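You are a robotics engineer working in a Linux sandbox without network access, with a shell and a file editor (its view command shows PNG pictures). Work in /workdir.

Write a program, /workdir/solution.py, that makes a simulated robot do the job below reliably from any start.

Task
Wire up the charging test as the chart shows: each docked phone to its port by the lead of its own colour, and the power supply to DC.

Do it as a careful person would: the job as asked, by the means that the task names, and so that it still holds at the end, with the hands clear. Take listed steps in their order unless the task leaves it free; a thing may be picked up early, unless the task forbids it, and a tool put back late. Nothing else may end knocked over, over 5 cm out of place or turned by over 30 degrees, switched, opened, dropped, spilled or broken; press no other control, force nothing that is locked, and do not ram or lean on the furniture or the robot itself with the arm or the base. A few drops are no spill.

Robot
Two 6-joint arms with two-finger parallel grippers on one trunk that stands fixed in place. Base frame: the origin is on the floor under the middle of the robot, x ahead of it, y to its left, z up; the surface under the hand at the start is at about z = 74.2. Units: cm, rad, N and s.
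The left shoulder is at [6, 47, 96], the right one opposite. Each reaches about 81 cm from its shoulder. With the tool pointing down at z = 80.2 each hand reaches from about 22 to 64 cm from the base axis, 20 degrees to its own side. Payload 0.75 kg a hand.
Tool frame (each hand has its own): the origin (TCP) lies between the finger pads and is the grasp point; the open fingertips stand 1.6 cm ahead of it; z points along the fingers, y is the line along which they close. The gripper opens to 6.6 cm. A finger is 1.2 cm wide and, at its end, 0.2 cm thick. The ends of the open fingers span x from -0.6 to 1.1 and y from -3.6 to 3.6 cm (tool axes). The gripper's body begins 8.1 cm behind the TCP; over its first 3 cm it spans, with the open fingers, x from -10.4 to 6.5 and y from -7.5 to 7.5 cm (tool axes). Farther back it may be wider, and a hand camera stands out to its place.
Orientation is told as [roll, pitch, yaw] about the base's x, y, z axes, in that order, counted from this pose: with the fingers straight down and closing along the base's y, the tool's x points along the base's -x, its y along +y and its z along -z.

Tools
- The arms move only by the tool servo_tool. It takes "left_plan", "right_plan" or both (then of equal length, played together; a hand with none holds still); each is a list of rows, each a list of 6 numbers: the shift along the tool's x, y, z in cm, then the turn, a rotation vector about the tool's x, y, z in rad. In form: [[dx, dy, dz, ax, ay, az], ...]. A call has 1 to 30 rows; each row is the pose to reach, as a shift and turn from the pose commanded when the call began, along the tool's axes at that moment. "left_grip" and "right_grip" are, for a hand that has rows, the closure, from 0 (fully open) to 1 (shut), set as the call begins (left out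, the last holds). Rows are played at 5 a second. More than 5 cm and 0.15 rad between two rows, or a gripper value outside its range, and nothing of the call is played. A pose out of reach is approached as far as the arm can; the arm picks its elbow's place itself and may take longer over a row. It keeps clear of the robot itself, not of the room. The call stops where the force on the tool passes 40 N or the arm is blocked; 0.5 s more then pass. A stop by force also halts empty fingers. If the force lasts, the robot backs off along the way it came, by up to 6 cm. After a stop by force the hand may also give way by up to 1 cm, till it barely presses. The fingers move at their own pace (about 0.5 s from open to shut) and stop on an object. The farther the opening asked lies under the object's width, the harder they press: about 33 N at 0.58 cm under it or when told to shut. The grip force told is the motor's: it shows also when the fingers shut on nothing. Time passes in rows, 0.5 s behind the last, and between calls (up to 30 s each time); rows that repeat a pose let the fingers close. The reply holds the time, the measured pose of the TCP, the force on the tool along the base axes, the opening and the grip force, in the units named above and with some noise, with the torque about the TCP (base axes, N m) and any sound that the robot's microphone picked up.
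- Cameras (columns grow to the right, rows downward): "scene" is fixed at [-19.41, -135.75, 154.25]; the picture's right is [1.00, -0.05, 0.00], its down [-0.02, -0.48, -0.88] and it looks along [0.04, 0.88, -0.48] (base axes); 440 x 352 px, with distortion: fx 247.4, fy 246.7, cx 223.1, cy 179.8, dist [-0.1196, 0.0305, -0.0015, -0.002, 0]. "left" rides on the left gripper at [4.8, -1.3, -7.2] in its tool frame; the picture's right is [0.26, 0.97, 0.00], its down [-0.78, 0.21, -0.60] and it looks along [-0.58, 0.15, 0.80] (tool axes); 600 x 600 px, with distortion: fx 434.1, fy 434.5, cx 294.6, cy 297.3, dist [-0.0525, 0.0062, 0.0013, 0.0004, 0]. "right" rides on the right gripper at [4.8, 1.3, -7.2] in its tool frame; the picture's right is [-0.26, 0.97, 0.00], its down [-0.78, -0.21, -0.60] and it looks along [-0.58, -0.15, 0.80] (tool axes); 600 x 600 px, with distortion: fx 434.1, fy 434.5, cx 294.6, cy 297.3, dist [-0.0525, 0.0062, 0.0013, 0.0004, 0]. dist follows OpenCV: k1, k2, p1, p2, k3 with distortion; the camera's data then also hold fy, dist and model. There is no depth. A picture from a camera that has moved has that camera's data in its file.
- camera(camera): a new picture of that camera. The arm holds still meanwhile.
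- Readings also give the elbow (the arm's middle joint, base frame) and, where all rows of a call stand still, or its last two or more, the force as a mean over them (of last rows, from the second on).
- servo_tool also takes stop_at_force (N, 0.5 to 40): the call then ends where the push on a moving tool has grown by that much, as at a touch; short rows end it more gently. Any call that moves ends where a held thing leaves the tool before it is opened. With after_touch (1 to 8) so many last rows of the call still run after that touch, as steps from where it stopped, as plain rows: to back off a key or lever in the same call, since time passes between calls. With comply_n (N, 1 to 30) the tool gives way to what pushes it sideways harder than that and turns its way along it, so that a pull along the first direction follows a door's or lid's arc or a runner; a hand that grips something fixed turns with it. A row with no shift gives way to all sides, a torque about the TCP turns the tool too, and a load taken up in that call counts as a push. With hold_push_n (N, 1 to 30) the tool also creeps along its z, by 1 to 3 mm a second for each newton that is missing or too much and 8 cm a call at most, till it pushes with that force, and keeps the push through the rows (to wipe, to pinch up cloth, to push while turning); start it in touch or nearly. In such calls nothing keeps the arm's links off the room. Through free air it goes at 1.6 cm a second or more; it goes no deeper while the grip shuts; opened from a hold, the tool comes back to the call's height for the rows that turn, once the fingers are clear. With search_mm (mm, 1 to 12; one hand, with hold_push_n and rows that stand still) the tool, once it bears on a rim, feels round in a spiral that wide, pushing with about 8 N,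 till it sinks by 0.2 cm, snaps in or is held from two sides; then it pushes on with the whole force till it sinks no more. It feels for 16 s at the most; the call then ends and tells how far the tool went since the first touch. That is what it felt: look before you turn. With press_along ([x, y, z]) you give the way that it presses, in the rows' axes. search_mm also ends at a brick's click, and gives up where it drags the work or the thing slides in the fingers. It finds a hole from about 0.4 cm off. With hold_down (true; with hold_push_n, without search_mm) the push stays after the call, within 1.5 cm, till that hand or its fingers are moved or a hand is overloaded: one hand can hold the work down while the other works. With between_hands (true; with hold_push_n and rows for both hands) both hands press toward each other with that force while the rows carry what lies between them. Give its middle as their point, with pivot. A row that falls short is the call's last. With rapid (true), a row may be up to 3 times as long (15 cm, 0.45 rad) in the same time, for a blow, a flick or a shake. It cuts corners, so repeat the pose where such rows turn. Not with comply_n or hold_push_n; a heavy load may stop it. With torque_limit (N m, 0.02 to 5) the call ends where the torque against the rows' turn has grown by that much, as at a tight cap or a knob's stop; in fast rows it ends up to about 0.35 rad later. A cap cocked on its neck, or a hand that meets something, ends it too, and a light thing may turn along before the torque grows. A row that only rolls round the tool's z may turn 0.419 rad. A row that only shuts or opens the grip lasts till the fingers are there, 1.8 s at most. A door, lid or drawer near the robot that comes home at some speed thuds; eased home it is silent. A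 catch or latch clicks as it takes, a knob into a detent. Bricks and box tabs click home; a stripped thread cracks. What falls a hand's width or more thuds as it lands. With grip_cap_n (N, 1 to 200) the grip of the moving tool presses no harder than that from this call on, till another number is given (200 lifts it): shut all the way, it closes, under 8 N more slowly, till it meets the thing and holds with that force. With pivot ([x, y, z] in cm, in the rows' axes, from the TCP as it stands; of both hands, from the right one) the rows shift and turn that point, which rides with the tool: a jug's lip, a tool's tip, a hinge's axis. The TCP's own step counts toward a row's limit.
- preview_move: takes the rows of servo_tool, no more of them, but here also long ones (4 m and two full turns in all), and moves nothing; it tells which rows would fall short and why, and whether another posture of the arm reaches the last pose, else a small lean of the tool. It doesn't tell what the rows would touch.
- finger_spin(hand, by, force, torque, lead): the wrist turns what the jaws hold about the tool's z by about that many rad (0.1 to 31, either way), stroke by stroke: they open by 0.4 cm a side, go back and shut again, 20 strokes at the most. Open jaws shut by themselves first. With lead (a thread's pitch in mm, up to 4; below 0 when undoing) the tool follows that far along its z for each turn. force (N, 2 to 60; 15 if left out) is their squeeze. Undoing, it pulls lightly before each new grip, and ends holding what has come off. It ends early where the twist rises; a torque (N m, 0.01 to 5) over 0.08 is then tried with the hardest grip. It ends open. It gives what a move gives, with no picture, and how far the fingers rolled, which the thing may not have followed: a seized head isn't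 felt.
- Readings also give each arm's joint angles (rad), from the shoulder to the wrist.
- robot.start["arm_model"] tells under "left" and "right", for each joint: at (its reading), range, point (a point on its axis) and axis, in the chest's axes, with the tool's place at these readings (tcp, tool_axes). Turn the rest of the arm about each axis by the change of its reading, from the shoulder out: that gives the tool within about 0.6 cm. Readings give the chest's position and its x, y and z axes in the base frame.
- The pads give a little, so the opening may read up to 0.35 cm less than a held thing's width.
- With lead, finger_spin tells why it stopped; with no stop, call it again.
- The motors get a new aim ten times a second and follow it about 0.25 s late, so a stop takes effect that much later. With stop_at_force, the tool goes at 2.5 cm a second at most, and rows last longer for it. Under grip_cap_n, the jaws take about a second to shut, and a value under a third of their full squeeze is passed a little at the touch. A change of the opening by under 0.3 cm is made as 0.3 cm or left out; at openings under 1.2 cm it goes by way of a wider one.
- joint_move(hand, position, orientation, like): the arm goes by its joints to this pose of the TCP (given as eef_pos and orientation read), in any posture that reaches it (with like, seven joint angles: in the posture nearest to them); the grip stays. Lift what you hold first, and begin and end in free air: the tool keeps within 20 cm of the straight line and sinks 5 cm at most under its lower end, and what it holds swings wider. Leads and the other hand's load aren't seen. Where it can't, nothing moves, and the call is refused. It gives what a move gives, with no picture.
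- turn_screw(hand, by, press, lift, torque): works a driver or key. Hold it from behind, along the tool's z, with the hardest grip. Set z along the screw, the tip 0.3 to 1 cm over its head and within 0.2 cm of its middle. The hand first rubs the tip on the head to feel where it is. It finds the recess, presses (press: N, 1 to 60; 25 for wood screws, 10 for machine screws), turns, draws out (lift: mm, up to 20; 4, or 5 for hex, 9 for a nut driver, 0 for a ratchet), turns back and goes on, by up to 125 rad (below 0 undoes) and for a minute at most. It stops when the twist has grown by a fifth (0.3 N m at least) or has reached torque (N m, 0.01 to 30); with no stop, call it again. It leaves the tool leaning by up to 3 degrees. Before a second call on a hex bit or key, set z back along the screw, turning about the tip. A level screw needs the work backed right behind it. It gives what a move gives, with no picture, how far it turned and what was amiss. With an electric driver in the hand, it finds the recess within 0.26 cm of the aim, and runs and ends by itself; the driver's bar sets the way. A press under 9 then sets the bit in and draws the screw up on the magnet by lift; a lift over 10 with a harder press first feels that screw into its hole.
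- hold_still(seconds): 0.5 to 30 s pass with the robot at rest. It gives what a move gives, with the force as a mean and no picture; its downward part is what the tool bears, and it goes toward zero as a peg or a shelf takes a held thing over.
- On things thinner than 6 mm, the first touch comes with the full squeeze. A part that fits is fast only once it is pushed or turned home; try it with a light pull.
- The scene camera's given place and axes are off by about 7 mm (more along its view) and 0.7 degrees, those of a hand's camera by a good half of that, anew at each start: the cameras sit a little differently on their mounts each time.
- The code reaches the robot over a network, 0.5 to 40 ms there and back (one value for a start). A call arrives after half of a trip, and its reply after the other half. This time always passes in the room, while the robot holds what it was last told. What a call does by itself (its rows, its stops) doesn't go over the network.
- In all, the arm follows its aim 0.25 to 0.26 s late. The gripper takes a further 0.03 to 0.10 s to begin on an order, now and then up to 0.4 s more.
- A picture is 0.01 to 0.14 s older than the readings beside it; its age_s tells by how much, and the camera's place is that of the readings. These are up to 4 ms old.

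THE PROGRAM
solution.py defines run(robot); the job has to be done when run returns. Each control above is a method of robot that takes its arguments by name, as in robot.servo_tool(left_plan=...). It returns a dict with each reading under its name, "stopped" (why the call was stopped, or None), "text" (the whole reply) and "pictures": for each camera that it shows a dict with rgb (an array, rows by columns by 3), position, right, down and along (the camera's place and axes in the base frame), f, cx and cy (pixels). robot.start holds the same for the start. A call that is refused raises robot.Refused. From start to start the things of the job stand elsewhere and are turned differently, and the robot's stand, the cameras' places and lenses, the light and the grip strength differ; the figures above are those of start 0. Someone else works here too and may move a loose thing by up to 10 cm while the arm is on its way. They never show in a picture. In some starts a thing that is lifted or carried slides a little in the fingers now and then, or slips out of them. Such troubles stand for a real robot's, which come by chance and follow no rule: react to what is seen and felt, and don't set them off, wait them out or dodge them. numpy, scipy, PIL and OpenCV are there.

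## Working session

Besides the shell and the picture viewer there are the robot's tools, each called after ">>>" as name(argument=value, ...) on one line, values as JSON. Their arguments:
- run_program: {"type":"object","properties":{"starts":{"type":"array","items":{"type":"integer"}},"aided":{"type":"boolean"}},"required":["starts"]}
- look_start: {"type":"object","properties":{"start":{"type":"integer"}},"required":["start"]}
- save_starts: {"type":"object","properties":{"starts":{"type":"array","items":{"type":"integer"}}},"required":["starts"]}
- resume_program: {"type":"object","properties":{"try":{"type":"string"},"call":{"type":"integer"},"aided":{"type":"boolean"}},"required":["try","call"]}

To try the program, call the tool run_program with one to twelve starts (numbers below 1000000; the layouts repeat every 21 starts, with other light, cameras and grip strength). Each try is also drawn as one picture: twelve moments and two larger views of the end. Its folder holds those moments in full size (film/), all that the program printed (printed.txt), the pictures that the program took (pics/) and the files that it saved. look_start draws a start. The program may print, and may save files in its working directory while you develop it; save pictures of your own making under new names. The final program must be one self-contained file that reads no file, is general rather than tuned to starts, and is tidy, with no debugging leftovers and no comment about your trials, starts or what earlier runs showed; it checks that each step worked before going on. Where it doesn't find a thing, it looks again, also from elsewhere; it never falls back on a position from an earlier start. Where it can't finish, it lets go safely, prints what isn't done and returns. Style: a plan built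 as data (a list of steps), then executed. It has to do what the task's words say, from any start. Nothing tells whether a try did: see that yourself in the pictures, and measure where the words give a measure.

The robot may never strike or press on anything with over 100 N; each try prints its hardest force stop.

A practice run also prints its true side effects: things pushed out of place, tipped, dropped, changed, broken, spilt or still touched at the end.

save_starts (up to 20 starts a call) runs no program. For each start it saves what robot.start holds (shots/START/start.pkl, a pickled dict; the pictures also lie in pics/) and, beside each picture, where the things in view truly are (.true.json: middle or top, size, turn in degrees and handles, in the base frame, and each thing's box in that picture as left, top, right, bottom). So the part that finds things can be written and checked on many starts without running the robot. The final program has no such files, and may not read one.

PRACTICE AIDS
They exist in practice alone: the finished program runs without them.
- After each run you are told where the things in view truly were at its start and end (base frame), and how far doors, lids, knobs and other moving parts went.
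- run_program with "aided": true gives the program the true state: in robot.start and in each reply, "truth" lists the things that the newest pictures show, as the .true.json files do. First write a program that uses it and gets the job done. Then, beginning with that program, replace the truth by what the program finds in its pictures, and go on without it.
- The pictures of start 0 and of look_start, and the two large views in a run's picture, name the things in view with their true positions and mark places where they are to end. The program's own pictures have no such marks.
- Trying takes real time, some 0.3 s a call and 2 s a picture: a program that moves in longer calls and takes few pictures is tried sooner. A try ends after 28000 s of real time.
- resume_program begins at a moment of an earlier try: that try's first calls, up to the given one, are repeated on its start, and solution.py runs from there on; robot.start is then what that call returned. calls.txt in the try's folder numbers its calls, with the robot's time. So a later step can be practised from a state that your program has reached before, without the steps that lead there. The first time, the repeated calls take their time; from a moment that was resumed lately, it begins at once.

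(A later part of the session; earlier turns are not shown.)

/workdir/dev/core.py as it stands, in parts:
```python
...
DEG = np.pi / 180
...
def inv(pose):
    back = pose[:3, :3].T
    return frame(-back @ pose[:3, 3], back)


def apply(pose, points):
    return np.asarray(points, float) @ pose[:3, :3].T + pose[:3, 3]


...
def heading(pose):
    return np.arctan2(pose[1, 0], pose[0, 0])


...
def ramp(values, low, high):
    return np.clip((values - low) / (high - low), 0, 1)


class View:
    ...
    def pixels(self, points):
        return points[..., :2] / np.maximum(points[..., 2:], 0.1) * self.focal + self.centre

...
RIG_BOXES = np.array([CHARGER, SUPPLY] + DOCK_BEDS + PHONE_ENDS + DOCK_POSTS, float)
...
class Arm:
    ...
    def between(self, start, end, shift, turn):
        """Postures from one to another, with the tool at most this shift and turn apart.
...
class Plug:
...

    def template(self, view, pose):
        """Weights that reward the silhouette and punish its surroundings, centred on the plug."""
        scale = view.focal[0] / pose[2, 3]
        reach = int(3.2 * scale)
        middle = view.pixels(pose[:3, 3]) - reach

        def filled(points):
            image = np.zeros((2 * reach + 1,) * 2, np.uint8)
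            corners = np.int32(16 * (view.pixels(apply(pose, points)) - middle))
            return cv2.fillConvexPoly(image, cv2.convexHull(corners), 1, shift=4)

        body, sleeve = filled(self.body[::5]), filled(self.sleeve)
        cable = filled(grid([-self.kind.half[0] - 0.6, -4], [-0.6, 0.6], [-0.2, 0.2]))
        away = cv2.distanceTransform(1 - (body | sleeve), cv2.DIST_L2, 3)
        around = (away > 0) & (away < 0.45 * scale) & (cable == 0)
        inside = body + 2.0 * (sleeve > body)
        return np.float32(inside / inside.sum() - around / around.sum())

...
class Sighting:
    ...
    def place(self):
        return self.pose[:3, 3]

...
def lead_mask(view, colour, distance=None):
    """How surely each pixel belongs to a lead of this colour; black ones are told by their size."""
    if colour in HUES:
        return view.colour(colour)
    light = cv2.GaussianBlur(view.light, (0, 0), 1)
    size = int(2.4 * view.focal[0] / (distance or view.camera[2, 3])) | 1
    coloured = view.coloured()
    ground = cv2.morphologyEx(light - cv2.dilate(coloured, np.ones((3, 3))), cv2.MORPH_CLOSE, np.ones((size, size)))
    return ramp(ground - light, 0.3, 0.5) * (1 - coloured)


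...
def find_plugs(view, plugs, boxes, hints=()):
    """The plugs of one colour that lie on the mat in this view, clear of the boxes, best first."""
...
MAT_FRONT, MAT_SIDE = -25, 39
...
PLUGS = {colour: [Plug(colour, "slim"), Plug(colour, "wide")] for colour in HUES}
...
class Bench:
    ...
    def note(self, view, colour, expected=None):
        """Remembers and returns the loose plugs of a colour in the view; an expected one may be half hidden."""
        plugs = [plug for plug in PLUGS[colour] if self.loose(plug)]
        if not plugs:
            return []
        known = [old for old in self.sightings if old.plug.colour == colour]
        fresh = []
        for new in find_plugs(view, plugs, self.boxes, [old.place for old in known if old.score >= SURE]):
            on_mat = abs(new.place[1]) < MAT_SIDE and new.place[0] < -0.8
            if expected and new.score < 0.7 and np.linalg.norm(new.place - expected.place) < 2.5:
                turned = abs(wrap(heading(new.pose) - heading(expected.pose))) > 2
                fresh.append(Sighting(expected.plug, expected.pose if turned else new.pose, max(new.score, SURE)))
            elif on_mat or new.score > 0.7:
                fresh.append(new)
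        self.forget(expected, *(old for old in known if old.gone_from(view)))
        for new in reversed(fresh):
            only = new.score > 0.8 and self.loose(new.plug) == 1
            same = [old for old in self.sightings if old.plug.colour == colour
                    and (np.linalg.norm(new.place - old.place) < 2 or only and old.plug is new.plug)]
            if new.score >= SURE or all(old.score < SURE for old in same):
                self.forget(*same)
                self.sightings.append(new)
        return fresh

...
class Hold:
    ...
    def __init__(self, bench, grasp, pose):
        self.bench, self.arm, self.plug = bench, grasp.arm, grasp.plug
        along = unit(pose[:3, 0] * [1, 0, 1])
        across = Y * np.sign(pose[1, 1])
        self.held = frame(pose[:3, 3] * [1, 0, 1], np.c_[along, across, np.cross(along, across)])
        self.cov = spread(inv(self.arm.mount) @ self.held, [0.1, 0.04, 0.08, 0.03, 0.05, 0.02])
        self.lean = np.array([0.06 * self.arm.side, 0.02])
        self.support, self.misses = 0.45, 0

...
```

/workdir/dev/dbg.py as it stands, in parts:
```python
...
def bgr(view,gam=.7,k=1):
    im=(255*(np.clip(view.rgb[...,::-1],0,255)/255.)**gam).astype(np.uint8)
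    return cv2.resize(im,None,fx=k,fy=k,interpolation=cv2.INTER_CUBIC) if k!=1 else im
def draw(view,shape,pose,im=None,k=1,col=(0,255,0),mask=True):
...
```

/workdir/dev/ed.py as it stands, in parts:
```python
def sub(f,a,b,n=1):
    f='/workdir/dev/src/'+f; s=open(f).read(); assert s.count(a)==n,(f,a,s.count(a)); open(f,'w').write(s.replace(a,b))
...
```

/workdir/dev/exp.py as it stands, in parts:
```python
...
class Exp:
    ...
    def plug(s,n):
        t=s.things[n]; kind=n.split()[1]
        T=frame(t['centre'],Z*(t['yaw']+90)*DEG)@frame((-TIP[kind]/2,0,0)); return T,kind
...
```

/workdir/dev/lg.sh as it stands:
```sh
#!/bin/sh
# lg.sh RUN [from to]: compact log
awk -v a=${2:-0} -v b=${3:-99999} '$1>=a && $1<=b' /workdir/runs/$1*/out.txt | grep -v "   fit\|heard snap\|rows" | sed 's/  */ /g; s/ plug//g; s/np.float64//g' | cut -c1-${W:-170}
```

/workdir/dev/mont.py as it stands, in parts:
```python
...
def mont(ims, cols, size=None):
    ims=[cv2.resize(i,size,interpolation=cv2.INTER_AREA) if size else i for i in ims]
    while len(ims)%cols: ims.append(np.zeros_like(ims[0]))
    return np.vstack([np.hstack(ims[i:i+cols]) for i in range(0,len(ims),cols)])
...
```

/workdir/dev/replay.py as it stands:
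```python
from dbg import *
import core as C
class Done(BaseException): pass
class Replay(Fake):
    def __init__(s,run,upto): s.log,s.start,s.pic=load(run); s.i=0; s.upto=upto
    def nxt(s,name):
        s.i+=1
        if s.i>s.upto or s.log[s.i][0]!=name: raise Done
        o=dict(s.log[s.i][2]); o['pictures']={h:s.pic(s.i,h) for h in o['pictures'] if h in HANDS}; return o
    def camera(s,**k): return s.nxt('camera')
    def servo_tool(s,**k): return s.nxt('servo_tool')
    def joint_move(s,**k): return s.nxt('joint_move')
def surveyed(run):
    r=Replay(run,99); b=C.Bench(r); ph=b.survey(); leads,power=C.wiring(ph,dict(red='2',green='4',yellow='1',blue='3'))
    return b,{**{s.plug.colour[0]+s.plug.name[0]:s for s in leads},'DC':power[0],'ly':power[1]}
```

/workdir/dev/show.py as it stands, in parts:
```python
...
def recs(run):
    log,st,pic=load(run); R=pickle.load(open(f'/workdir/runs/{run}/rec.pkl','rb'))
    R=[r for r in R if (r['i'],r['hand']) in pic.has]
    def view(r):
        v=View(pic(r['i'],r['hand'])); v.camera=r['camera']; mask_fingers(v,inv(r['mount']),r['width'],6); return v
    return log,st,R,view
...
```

View /workdir/dev/z.png

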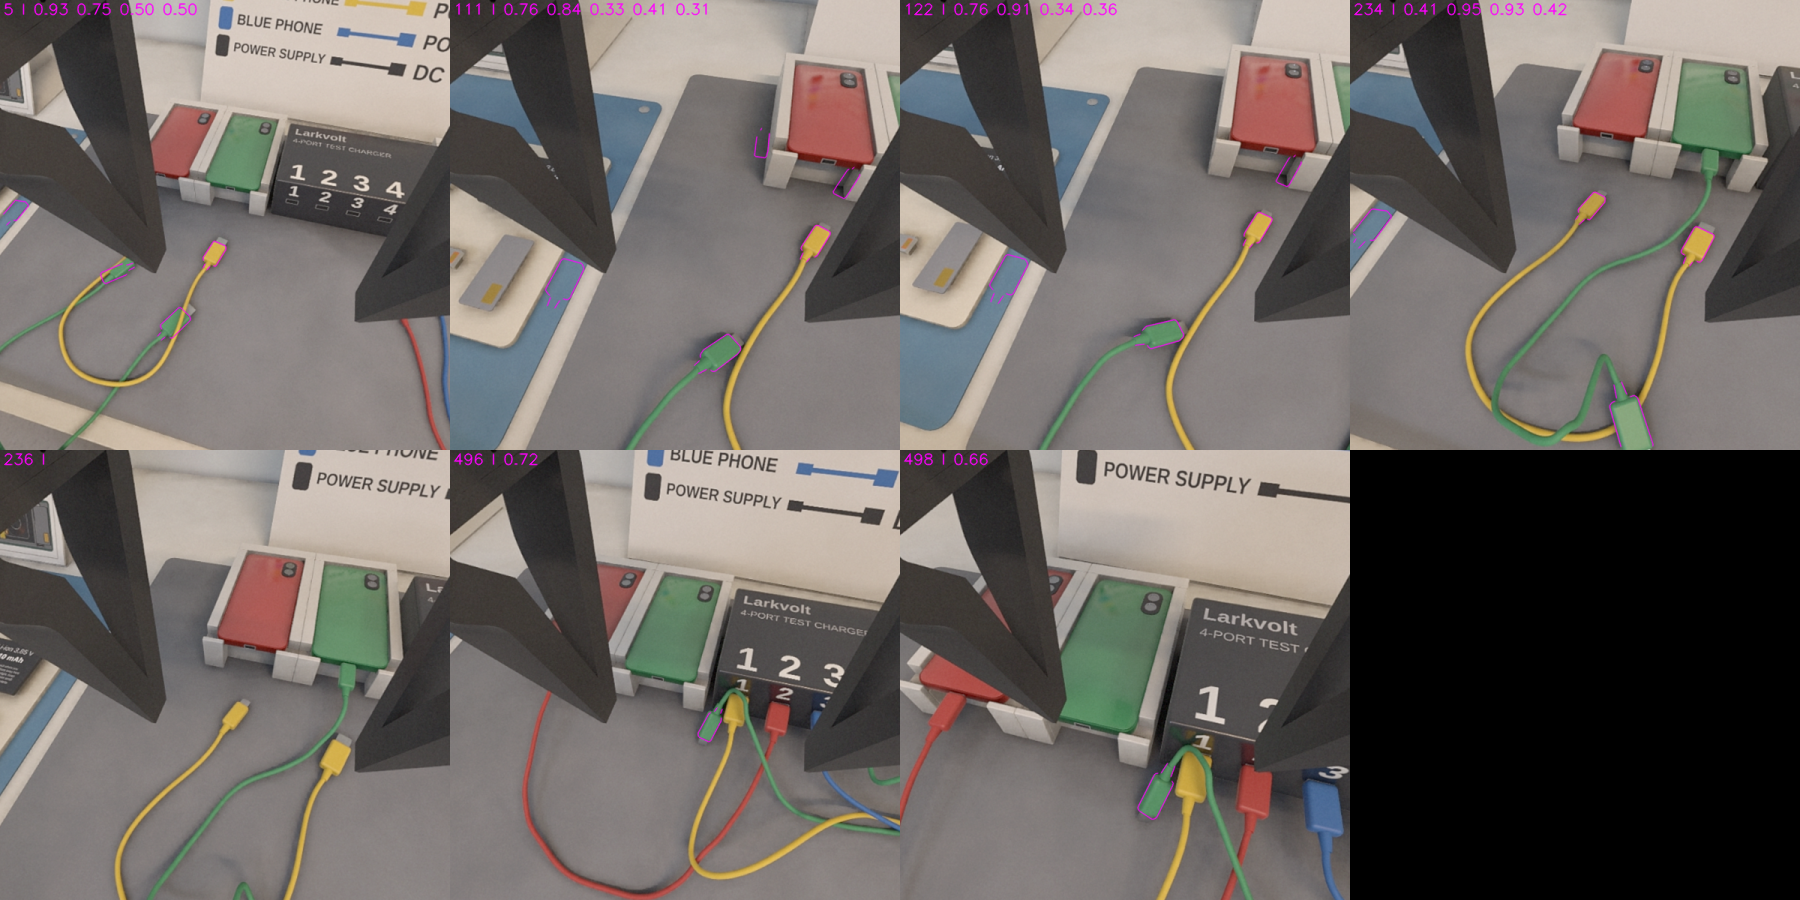

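```bash
cd /workdir/dev && W=230 sh lg.sh 037_start78 0 830 | grep -E "pick|STEP|!!|heard|lower|PLAN|False" | cut -c1-150; python3 show.py 037_start78 4 450 5 14 
```

```text
 18 PLAN ['l:black round into the supply', 'l:black round into port DC', 'c:blue wide into port 3', 'c:blue slim into the blue phone', 'c:yellow slim 
 18 == STEP black round into the supply
 22 pick right tilt 30 spot [0.6 0. ] gap 0.7 drag 0.0 [-19.35 -24.79 0.48 -0.03 0.86 -28.57]
 30 lower [-16.14 -34.86 1.9 ] [ 0. -30. -46.45] 1.1
 34 == STEP black round into port DC
 38 pick right tilt 30 spot [0.6 0. ] gap 0.7 drag 0.0 [-14.96 -16.93 0.49 -0.67 0.53 -28.64]
 47 lower [-15.12 -27.84 1.9 ] [ -0. -30. -54.29] 1.1
 51 == STEP blue wide into port 3
 55 pick right tilt 22 spot [0.6 0. ] gap 0.7 drag 0.0 [ -8.17 -19.97 0.45 1.75 0.94 12.01]
 63 lower [-9. -6. 1.88] [ 0. -22. 50.99] 1.6
 69 pick right tilt 41 spot [0.6 0. ] gap 0.7 drag 0.0 [-8.79 -5.79 0.43 0.12 0.43 51.32]
 102 == STEP blue slim into the blue phone
 104 pick right tilt 30 spot [0.6 0. ] gap 0.7 drag 0.0 [ -9.92 -10.79 0.39 -0.67 1.21 -13.98]
 137 == STEP yellow slim into the yellow phone
 142 pick left tilt 30 spot [0.6 0. ] gap 0.7 drag 0.0 [-6.27 20.7 0.48 2.95 0.01 8.18]
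 150 lower [-15.05 -7.81 1.9 ] [ 0. -30. -75.01] 1.22
 157 pick right tilt 22 spot [0.6 0. ] gap 0.7 drag 0.0 [-14.7 -7.7 0.47 -0.49 0.37 -85.87]
 189 == STEP red slim into the red phone
 192 pick left tilt 30 spot [0.6 0. ] gap 0.7 drag 0.0 [-7.22 3.83 0.37 -0.25 0.79 35.04]
 231 == STEP yellow wide into port 1
 233 pick left tilt 30 spot [0.6 0. ] gap 0.7 drag 0.0 [-3.39 8.86 0.48 -0.28 -0.14 36.45]
 265 == STEP red wide into port 2
 269 pick left tilt 10 spot [-4.34 0.1 ] gap 0.45 drag 9.1 [ -7.84 -4.2 0.43 -0.21 0.48 -44.11]
 283 heard pop
 283 lower [-16.5 10.02 1.79] [ 0. -10. -6.11] 0.19
 291 pick left tilt 10 spot [-4.34 0.07] gap 0.45 drag 6.9 [-13.79 10.35 0.44 -0.32 0.25 -6.1 ]
 303 lower [-22.59 14.47 1.79] [ 0. -10. 7.53] 0.19
 309 pick left tilt 30 spot [0.6 0. ] gap 0.7 drag 4.1 [-17.93 14.07 0.47 2.73 3.28 -2.81]
 346 == STEP green wide into port 4
 350 pick left tilt 3 spot [0.6 0. ] gap 0.35 drag 0.0 [-11.84 25.38 0.46 -0.99 0.31 -31.87]
 358 lower [-17.87 -4.5 1.69] [ 0. -3. -75.01] 1.6
 367 pick right tilt 17 spot [0.6 0. ] gap 0.7 drag 0.0 [-17.8 -3.91 0.48 -0.28 -0.43 -78.16]
 376 lower [-13.96 -14.13 1.85] [ 0. -17. -74.48] 1.6
 382 pick right tilt 36 spot [0.6 0. ] gap 0.7 drag 0.0 [-13.87 -13.86 0.46 0.05 -0.3 -77.71]
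 415 == STEP green slim into the green phone
 418 pick left tilt 30 spot [0.6 0. ] gap 0.7 drag 0.0 [-9.83 24.02 0.4 0.13 -1.18 67.11]
 466 == STEP yellow slim into the yellow phone
 472 pick right tilt 32 spot [-7.45 -1.64] gap 0.45 drag 11.8 [ -4.98 -4.62 0.93 1.72 24.55 -60.69]
 481 !! yellow slim into the yellow phone: the fingers did not close on it
 485 pick right tilt 32 spot [-6.74 -1.43] gap 0.45 drag 11.1 [ -4.79 -4.84 1. 2.65 16.37 -54.16]
 502 lower [-22.04 2.8 1.9 ] [ 0. -32. -29.01] 0.11
 510 pick right tilt 10 spot [-2.29 0.07] gap 0.45 drag 0.0 [ -15.66 0.06 0.48 -2.63 -1.85 -138.59]
 522 lower [-15.6 -2.05 1.79] [ 0. -10. 96.41] 0.27
 528 pick right tilt 22 spot [0.6 0. ] gap 0.7 drag 0.0 [-14.54 -5.44 0.45 -0.58 -0.17 -64.83]
 571 == STEP black round into port DC
 581 pick right tilt 10 spot [0.6 0. ] gap 0.7 drag 0.0 [ -12.81 -29.96 0.49 1.18 -0.13 -146.52]
 589 lower [-14.03 -9.12 1.79] [ 0. -10. -105.01] 1.1
 595 pick right tilt 30 spot [0.6 0. ] gap 0.7 drag 0.0 [-13.85 -9.16 0.61 4.42 -0.98 80.8 ]
 632 == STEP black round into the supply
 634 pick right tilt 30 spot [0.6 0. ] gap 0.7 drag 0.0 [-17.17 -33.91 1.56 -1.06 -2.22 -81.28]
 660 push False 4:0.31,-0.16,0.26 8:0.57,-0.22,0.34 8:0.54,-0.25,0.32
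 678 push False 4:0.46,-0.29,0.27 8:0.65,-0.26,0.37 8:0.64,-0.32,0.30
 696 push False 4:0.31,-0.28,0.20 8:0.69,-0.20,0.52 8:0.68,-0.19,0.47
 717 push False 4:0.53,-0.12,0.29 8:0.70,-0.10,0.16 12:0.73,-0.02,0.10 15:0.88,-0.01,0.19 15:1.70,0.01,0.81 15:1.69,0.02,0.81
 735 push False 4:0.60,-0.25,0.32 4:0.59,-0.27,0.31
 737 lower [-17.43 -32.23 1.9 ] [ 0. -30. -81.28] 0.99
 741 !! black round into the supply: it does not go in
 743 pick right tilt 30 spot [0.9 0. ] gap 0.7 drag 0.0 [-17.36 -32.67 0.57 -4.1 -0.93 -82.69]
 780 push False 4:0.30,-0.27,0.15 8:0.39,-0.26,0.20 12:0.41,-0.27,0.18 15:0.42,-0.27,0.18 17:0.42,-0.26,0.18 19:0.43,-0.27,0.17 21:0.43,-0.27,0.17 23:
 803 push False 4:0.51,-0.32,0.26 4:0.47,-0.35,0.24
 810 lower [-17.53 -31.28 1.9 ] [ -0. -30. -82.7] 0.99
 814 !! black round into the supply: it has slid too far in the fingers
[5, 14]
```

```bash
cd /workdir/dev && awk '$1>=632 && $1<=680' ../runs/037_start78/out.txt | cut -c1-170; python3 show.py 037_start78 4 450 579 634-650 743 1184-1190
```

```text
 632    seat black round plug [ 0.01 -0.01  0.  ] 0.74
 632 == STEP black round plug into the supply
 634   seen black round 1.3 -28.6 -169 (0.41) black round -17.2 -33.9 -81 (0.34)
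 634   pick right tilt 30 spot [0.6 0. ] gap 0.7 drag 0.0 [-17.17 -33.91   1.56  -1.06  -2.22 -81.28]
 636    fit black round plug wide 0.45 moved [-0.83  0.07  0.02 -0.28 -0.03  0.9 ] norig
 636    fit black round plug wide 0.11 moved [-0.94  0.03  0.24 -4.79 18.34 -0.26] norig
 638    fit black round plug wide 0.41 moved [-0.13 -0.05 -0.4  -0.32  7.37 -2.27] norig
 638    fit black round plug wide 0.3 moved [ -0.24  -0.01  -0.24 -17.2   15.39  -2.78] norig
 643   gripped 0.99 [ 0.01 -0.08  0.07 -2.41 -2.34 -0.36]
 644    fit black round plug  0.32 moved [-0.05 -0.05 -0.27 -0.72  4.29 -2.06] norig
 644    fit black round plug wide 0.69 moved [ 1.03  0.04 -1.02 -1.65  1.64  0.22] norig
 646    fit black round plug  0.7 moved [ 0.22 -0.04 -0.05  0.11 -3.49 -0.11] 
 649    fit black round plug  0.72 moved [ 0.12 -0.   -0.04  0.36 -1.61  0.29] 
 657   approach True [-0.02 -0.03 -0.02] slack 15.7
 660   push False 4:0.31,-0.16,0.26 8:0.57,-0.22,0.34 8:0.54,-0.25,0.32
 663    fit black round plug  0.71 moved [ 0.04  0.    0.    0.73 -0.85  0.18] 
 666    fit black round plug  0.71 moved [ 0.05  0.01 -0.01  0.26 -0.77  0.24] 
 675   approach True [ 0.12 -0.04  0.04] slack 14.8
 678   push False 4:0.46,-0.29,0.27 8:0.65,-0.26,0.37 8:0.64,-0.32,0.30
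[579, 634, 636, 638, 644, 646, 649, 743, 1184, 1187, 1189]
```

View /workdir/dev/z.png

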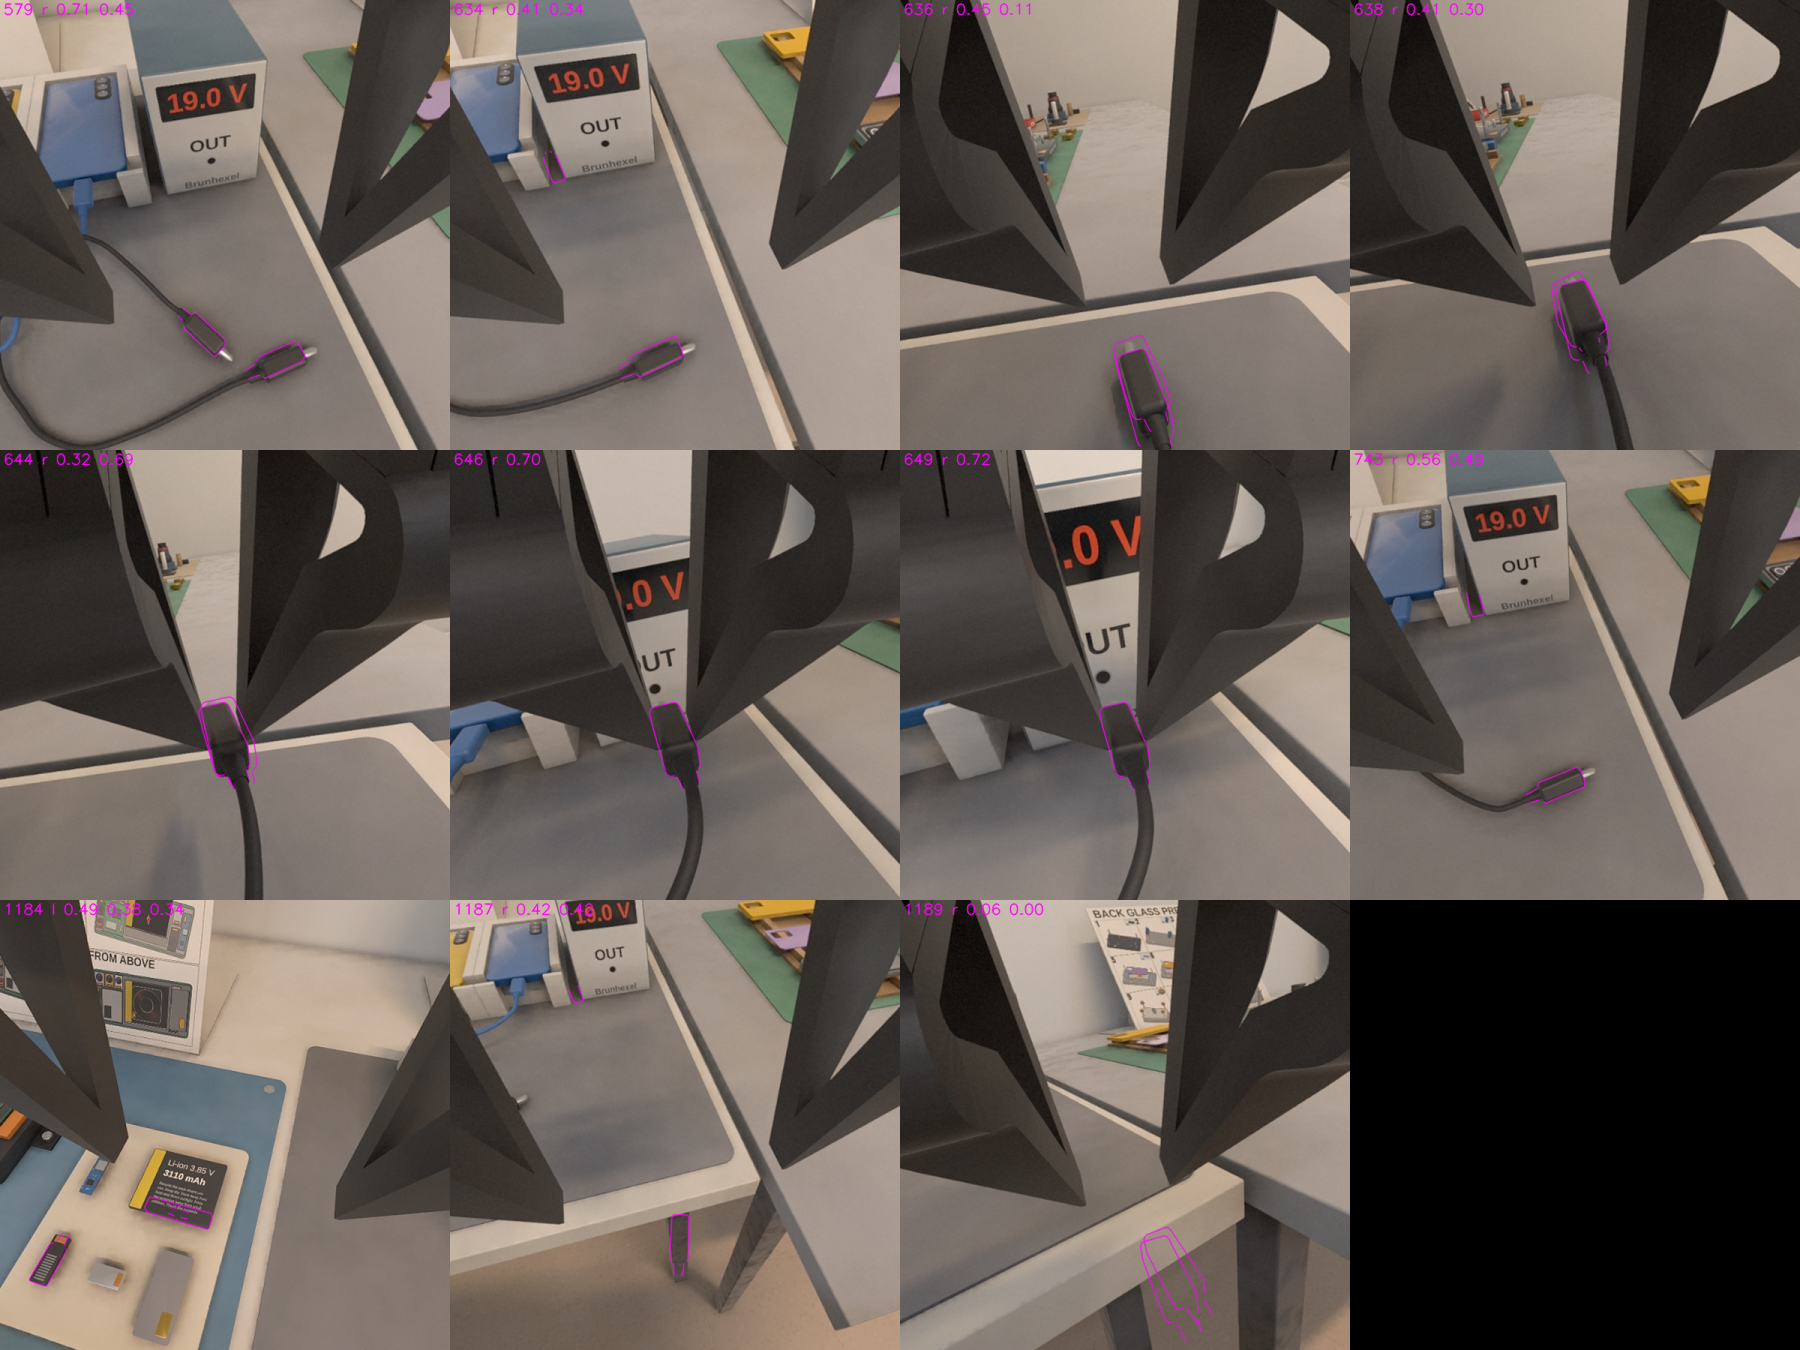

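```bash
cd /workdir/dev && grep -E "seen black" ../runs/037_start78/out.txt | cut -c1-150 | awk 'NR<12 || ($1>570 && $1<1200)' | head -40; cat > t37.py <<'EOF'
from replay import *
from show import recs
log,st,R,view=recs('037_start78'); ims=[]; P=PLUGS['black'][0]
for i,pl in ((579,(-17,-33.9)),(634,(-17,-33.9)),(743,(-17.3,-32.7)),(1159,(-15,-23))):
    v=view([r for r in R if r['i']>=i][0]); c=v.pixels(apply(inv(v.camera),np.r_[pl,.5])).astype(int)
    m=lead_mask(v,'black'); im=bgr(v); raw=im.copy()
    S=[s for s in find_plugs(v,[P],RIG_BOXES,[np.r_[pl,.5]]) if s.place[0]<-2]; print(i,[(s.place,round(s.score,2)) for s in S])
    for s in S: draw(v,P,inv(v.camera)@s.pose,im)
    for k in (raw,im,cv2.cvtColor(np.uint8(m*255),cv2.COLOR_GRAY2BGR)):
        ims.append(cv2.resize(cv2.getRectSubPix(k,(160,130),tuple(map(float,c))),None,fx=2.8,fy=2.8,interpolation=cv2.INTER_CUBIC))
cv2.imwrite('z.png',mont([ims[j*3+k] for k in range(3) for j in range(4)],4))
EOF
python3 t37.py
```

```text
   0   seen black round -15.0 -16.9 -29 (0.90) black round -19.4 -24.9 -30 (0.79)
  12   seen black round -19.4 -24.8 -29 (0.93)
  14   seen black round -15.0 -17.1 -30 (0.81) black round -19.4 -24.9 -29 (0.72)
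  20   seen black round -19.3 -24.8 -29 (0.91)
  36   seen black round -15.0 -16.9 -29 (0.92) black round -15.8 -34.5 -47 (0.40)
  53   seen black round 1.2 -29.5 150 (0.41)
 104   seen black round -0.2 -13.5 91 (0.36)
 192   seen black round 0.0 15.2 90 (0.33)
 289   seen black round -0.2 13.5 -89 (0.34)
 348   seen black round -8.2 45.8 -90 (0.32)
 382   seen black round 1.5 -29.8 142 (0.34)
 573   seen black round -15.9 -34.2 -81 (0.58) black round 3.4 -40.5 2 (0.40) black round -18.1 -40.4 180 (0.37) black round -3.9 -40.4 -3 (0.35)
 575   seen black round -8.4 -40.4 179 (0.38) black round -3.0 -40.4 -5 (0.31)
 577   seen black round -15.9 -34.2 -83 (0.83) black round -12.8 -30.0 -149 (0.63) black round 1.5 -29.0 175 (0.38)
 579   seen black round -12.8 -30.0 -147 (0.71) black round -15.5 -34.2 -82 (0.45)
 595   seen black round -13.9 -9.2 81 (0.78)
 634   seen black round 1.3 -28.6 -169 (0.41) black round -17.2 -33.9 -81 (0.34)
 743   seen black round -17.4 -32.7 -83 (0.56) black round 1.6 -28.7 -177 (0.49)
 816   seen black round 1.9 -28.7 -179 (0.40)
 818   seen black round 1.3 -28.9 174 (0.49) black round -18.2 -29.7 -79 (0.49)
 820   seen black round -16.9 -40.4 -0 (0.37) black round -8.6 -40.5 -4 (0.34) black round -1.0 -40.5 1 (0.33) black round -11.0 -40.4 -4 (0.32)
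 824   seen black round 1.7 -40.5 -5 (0.40) black round -6.9 -40.5 179 (0.36) black round -9.1 -40.4 -180 (0.35)
 826   seen black round -18.0 -30.0 -84 (0.41) black round -0.3 -22.6 93 (0.37)
 839   seen black round -3.4 48.1 90 (0.34) black round -4.2 44.3 -0 (0.31)
 841   seen black round -14.8 54.5 178 (0.50) black round -8.4 47.8 90 (0.36)
 844   seen black round 1.2 -28.9 177 (0.46) black round -17.9 -29.8 -78 (0.45) black round -32.5 -29.3 111 (0.37)
 991   seen black round 1.4 -28.7 -177 (0.52) black round -18.9 -27.2 -81 (0.40)
1007   seen black round 1.4 -29.0 175 (0.44)
1011   seen black round -0.8 -40.5 1 (0.40) black round -16.7 -40.5 -0 (0.38) black round -3.8 -40.4 -3 (0.35) black round 1.5 -28.3 -159 (0.33)
1013   seen black round -8.3 -40.4 180 (0.36) black round -0.7 -40.4 -4 (0.35) black round -4.2 -40.4 -175 (0.31)
1015   seen black round -0.3 -22.6 92 (0.39)
1028   seen black round -3.4 45.1 -90 (0.33) black round -3.3 48.1 90 (0.33)
1030   seen black round -14.7 54.5 179 (0.51) black round -8.4 47.9 90 (0.35)
1033   seen black round -14.8 -24.6 -72 (0.69) black round 1.4 -28.7 172 (0.37) black round -30.5 -31.7 -24 (0.33) black round -32.7 -35.7 130 (0.30)
1161   seen black round 1.3 -29.0 165 (0.38)
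1165   seen black round -0.3 -22.6 96 (0.33)
1169   seen black round 1.3 -28.4 -161 (0.39) black round -17.1 -40.4 -3 (0.37) black round -1.8 -40.5 3 (0.35) black round -10.5 -40.4 -4 (0.35)
1171   seen black round -8.5 -40.4 179 (0.39) black round -1.2 -40.4 -5 (0.31) black round 1.9 -40.4 -5 (0.31)
1182   seen black round -4.2 44.3 -3 (0.34) black round -7.9 45.1 -87 (0.31) black round -3.3 48.0 100 (0.31)
1184   seen black round -14.8 54.6 179 (0.49) black round -8.4 45.1 -90 (0.38) black round -8.4 47.8 90 (0.34)
579 [(array([-12.81, -29.96,   0.49]), np.float32(0.71)), (array([-15.54, -34.17,   0.49]), np.float64(0.44))]
634 [(array([-17.25, -33.97,   0.49]), np.float64(0.49))]
743 [(array([-17.36, -32.67,   0.57]), np.float64(0.55))]
1159 []
```

View /workdir/dev/z.png

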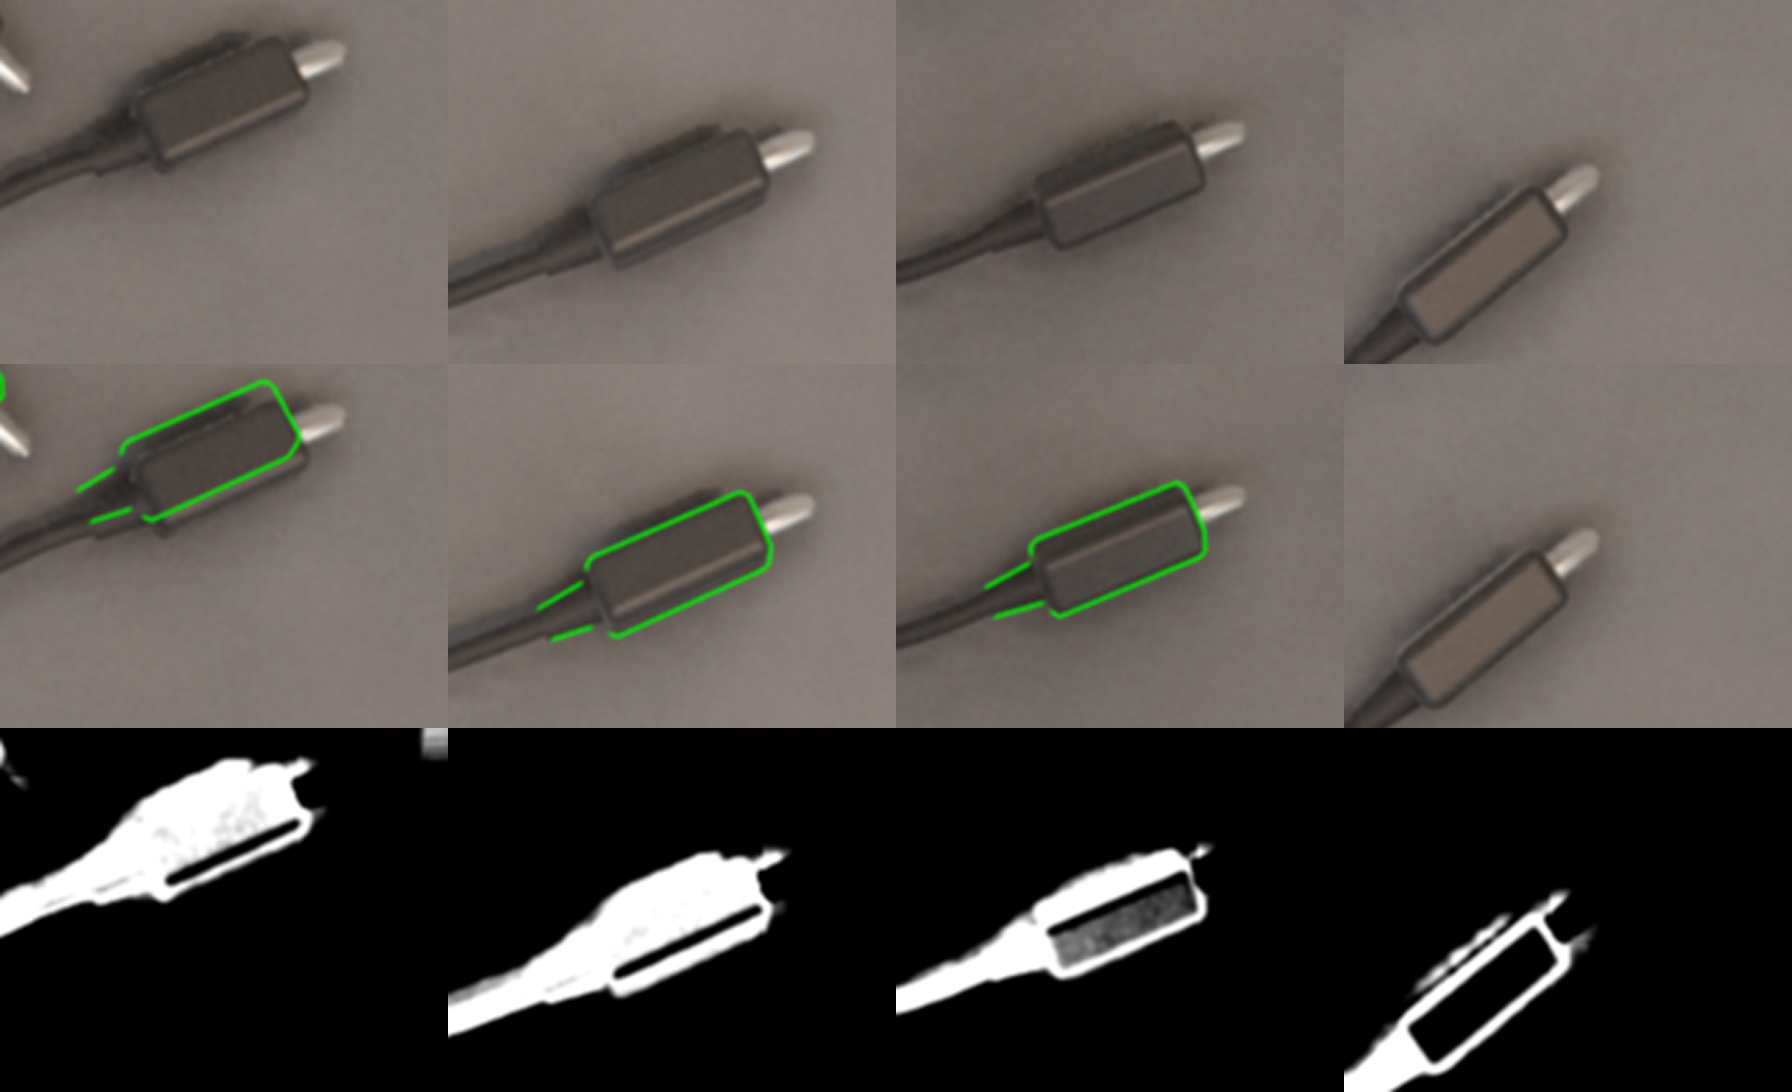

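```bash
cd /workdir/dev && cp core.py core_old.py && cat > e_tmp.py <<'EOF'
from ed import *
sub('6_plugs.py','''black ones are told by their size."""''','''black ones are told by their size, glints and all."""''')
sub('6_plugs.py','''    return ramp(ground - light, 0.3, 0.5) * (1 - coloured)
''','''    dark = ramp(ground - light, 0.3, 0.5)
    _, patches, stats, _ = cv2.connectedComponentsWithStats(np.uint8(dark < 0.2), connectivity=4)
    return np.maximum(dark, stats[patches, cv2.CC_STAT_AREA] < 0.5 * size ** 2) * (1 - coloured)
''')
sub('6_plugs.py','''    def template(self, view, pose):''','''    def between(self, opening):
        """Its shape between fingers that read this opening: one that is nearly square may be held either way."""
        turned = copy.copy(self)
        turned.body = self.body[:, [0, 2, 1]]
        return turned if opening + 0.02 < sum(self.kind.half[1:]) else self

    def template(self, view, pose):''')
sub('9_job.py','self.bench, self.arm, self.plug = bench, grasp.arm, grasp.plug','self.bench, self.arm, self.plug = bench, grasp.arm, grasp.plug.between(grasp.arm.width)')
sub('9_job.py','abs(new.place[1]) < MAT_SIDE and new.place[0] < -0.8','abs(new.place[1]) < MAT_SIDE and MAT_FRONT - 3 < new.place[0] < -0.8')
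EOF
python3 e_tmp.py && sh build.sh && python3 t37.py && cat > t38.py <<'EOF'
from replay import *
from show import recs
import core_old as O
P=PLUGS['black'][0]; rows=[]
for d in sorted(sum((glob.glob('/workdir/runs/'+g) for g in sys.argv[1:]),[])):
    run=d.split('/')[-1]; log,st,R,view=recs(run)
    rs=[r for r in R if r['width']>6 and r['hand']=='right' and r['camera'][2,3]>19 and (r['i']<18 or 'black' in r['tag'])]
    for r in rs[:40 if '78' in run else 7]:
        v=view(r); a=O.find_plugs(v,[O.PLUGS['black'][0]],RIG_BOXES); b=find_plugs(v,[P],RIG_BOXES)
        ok=lambda s: abs(s.place[1])<39 and -28<s.place[0]<-.8 or s.score>.7
        a=[s for s in a if ok(s)]; b=[s for s in b if ok(s)]
        for s in b:
            m=[o for o in a if np.linalg.norm(o.place-s.place)<1.5]; old=m[0].score if m else 0
            if abs(old-s.score)>.08 or abs(s.place[2]-.5)>.2: print(run,r['i'],s.place,'%.0f'%(heading(s.pose)/DEG),'%.2f -> %.2f'%(old,s.score))
        for o in a:
            if not any(np.linalg.norm(o.place-s.place)<1.5 for s in b): print(run,r['i'],o.place,'%.2f -> 0'%o.score)
EOF
(python3 t38.py '037*' > /tmp/a.txt & python3 t38.py '034*' > /tmp/b.txt; wait); cat /tmp/a.txt /tmp/b.txt
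```

```text
579 [(array([-12.81, -29.96,   0.49]), np.float32(0.73)), (array([-15.54, -34.17,   0.49]), np.float64(0.44))]
634 [(array([-17.25, -33.97,   0.49]), np.float64(0.53))]
743 [(array([-17.36, -32.67,   0.57]), np.float64(0.61))]
1159 [(array([-16.14, -21.36,   1.04]), np.float64(0.77))]
037_start78 818 [-18.15 -29.73   0.6 ] -79 0.49 -> 0.72
037_start78 844 [-17.93 -29.81   0.52] -78 0.45 -> 0.65
037_start78 991 [-18.91 -27.21   0.95] -80 0.00 -> 0.71
037_start78 1005 [-15.22 -24.71   0.9 ] -74 0.00 -> 0.77
037_start78 1159 [-16.14 -21.36   1.04] -67 0.00 -> 0.77
034_start57 36 [-23.04 -29.31   0.51] 147 0.00 -> 0.33
```

```bash
cd /workdir; ls; ls dev/src; wc -l dev/src/*.py; cat dev/build.sh; cat dev/stub.py; cat dev/stub_r56.py
```

```text
dev
pics
runs
shots
solution.py
start0
1_geometry.py
2_pictures.py
3_shapes.py
4_arm.py
5_calibration.py
6_plugs.py
7_chart.py
8_ways.py
9_job.py
  103 dev/src/1_geometry.py
  227 dev/src/2_pictures.py
  126 dev/src/3_shapes.py
  249 dev/src/4_arm.py
   96 dev/src/5_calibration.py
  294 dev/src/6_plugs.py
   73 dev/src/7_chart.py
  258 dev/src/8_ways.py
  598 dev/src/9_job.py
 2024 total
#!/bin/sh
cd /workdir/dev && cat src/*.py > core.py
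import sys; sys.path.insert(0,'/workdir/dev')
import importlib, core, tracer
def run(robot):
    tracer.traced(core,robot)
import sys; sys.path.insert(0,'/workdir/dev')
import core, tracer, resume
CALL=401
def main(robot):
    b,S=resume.bench_at('034_start56',CALL,robot)
    leads=[v for k,v in S.items() if k not in('DC','ly')]
    b.home=[l for l in leads if l is not S['rs']]
    for l in b.home: b.latched[l]=b.pops
    core.connect(b,S['rs'])
    core.review(b,leads)
    for a in b.arms: a.park()
    print('missing',[str(l) for l in leads if l not in b.home])
def run(robot):
    tracer.traced(core,robot,main)
```

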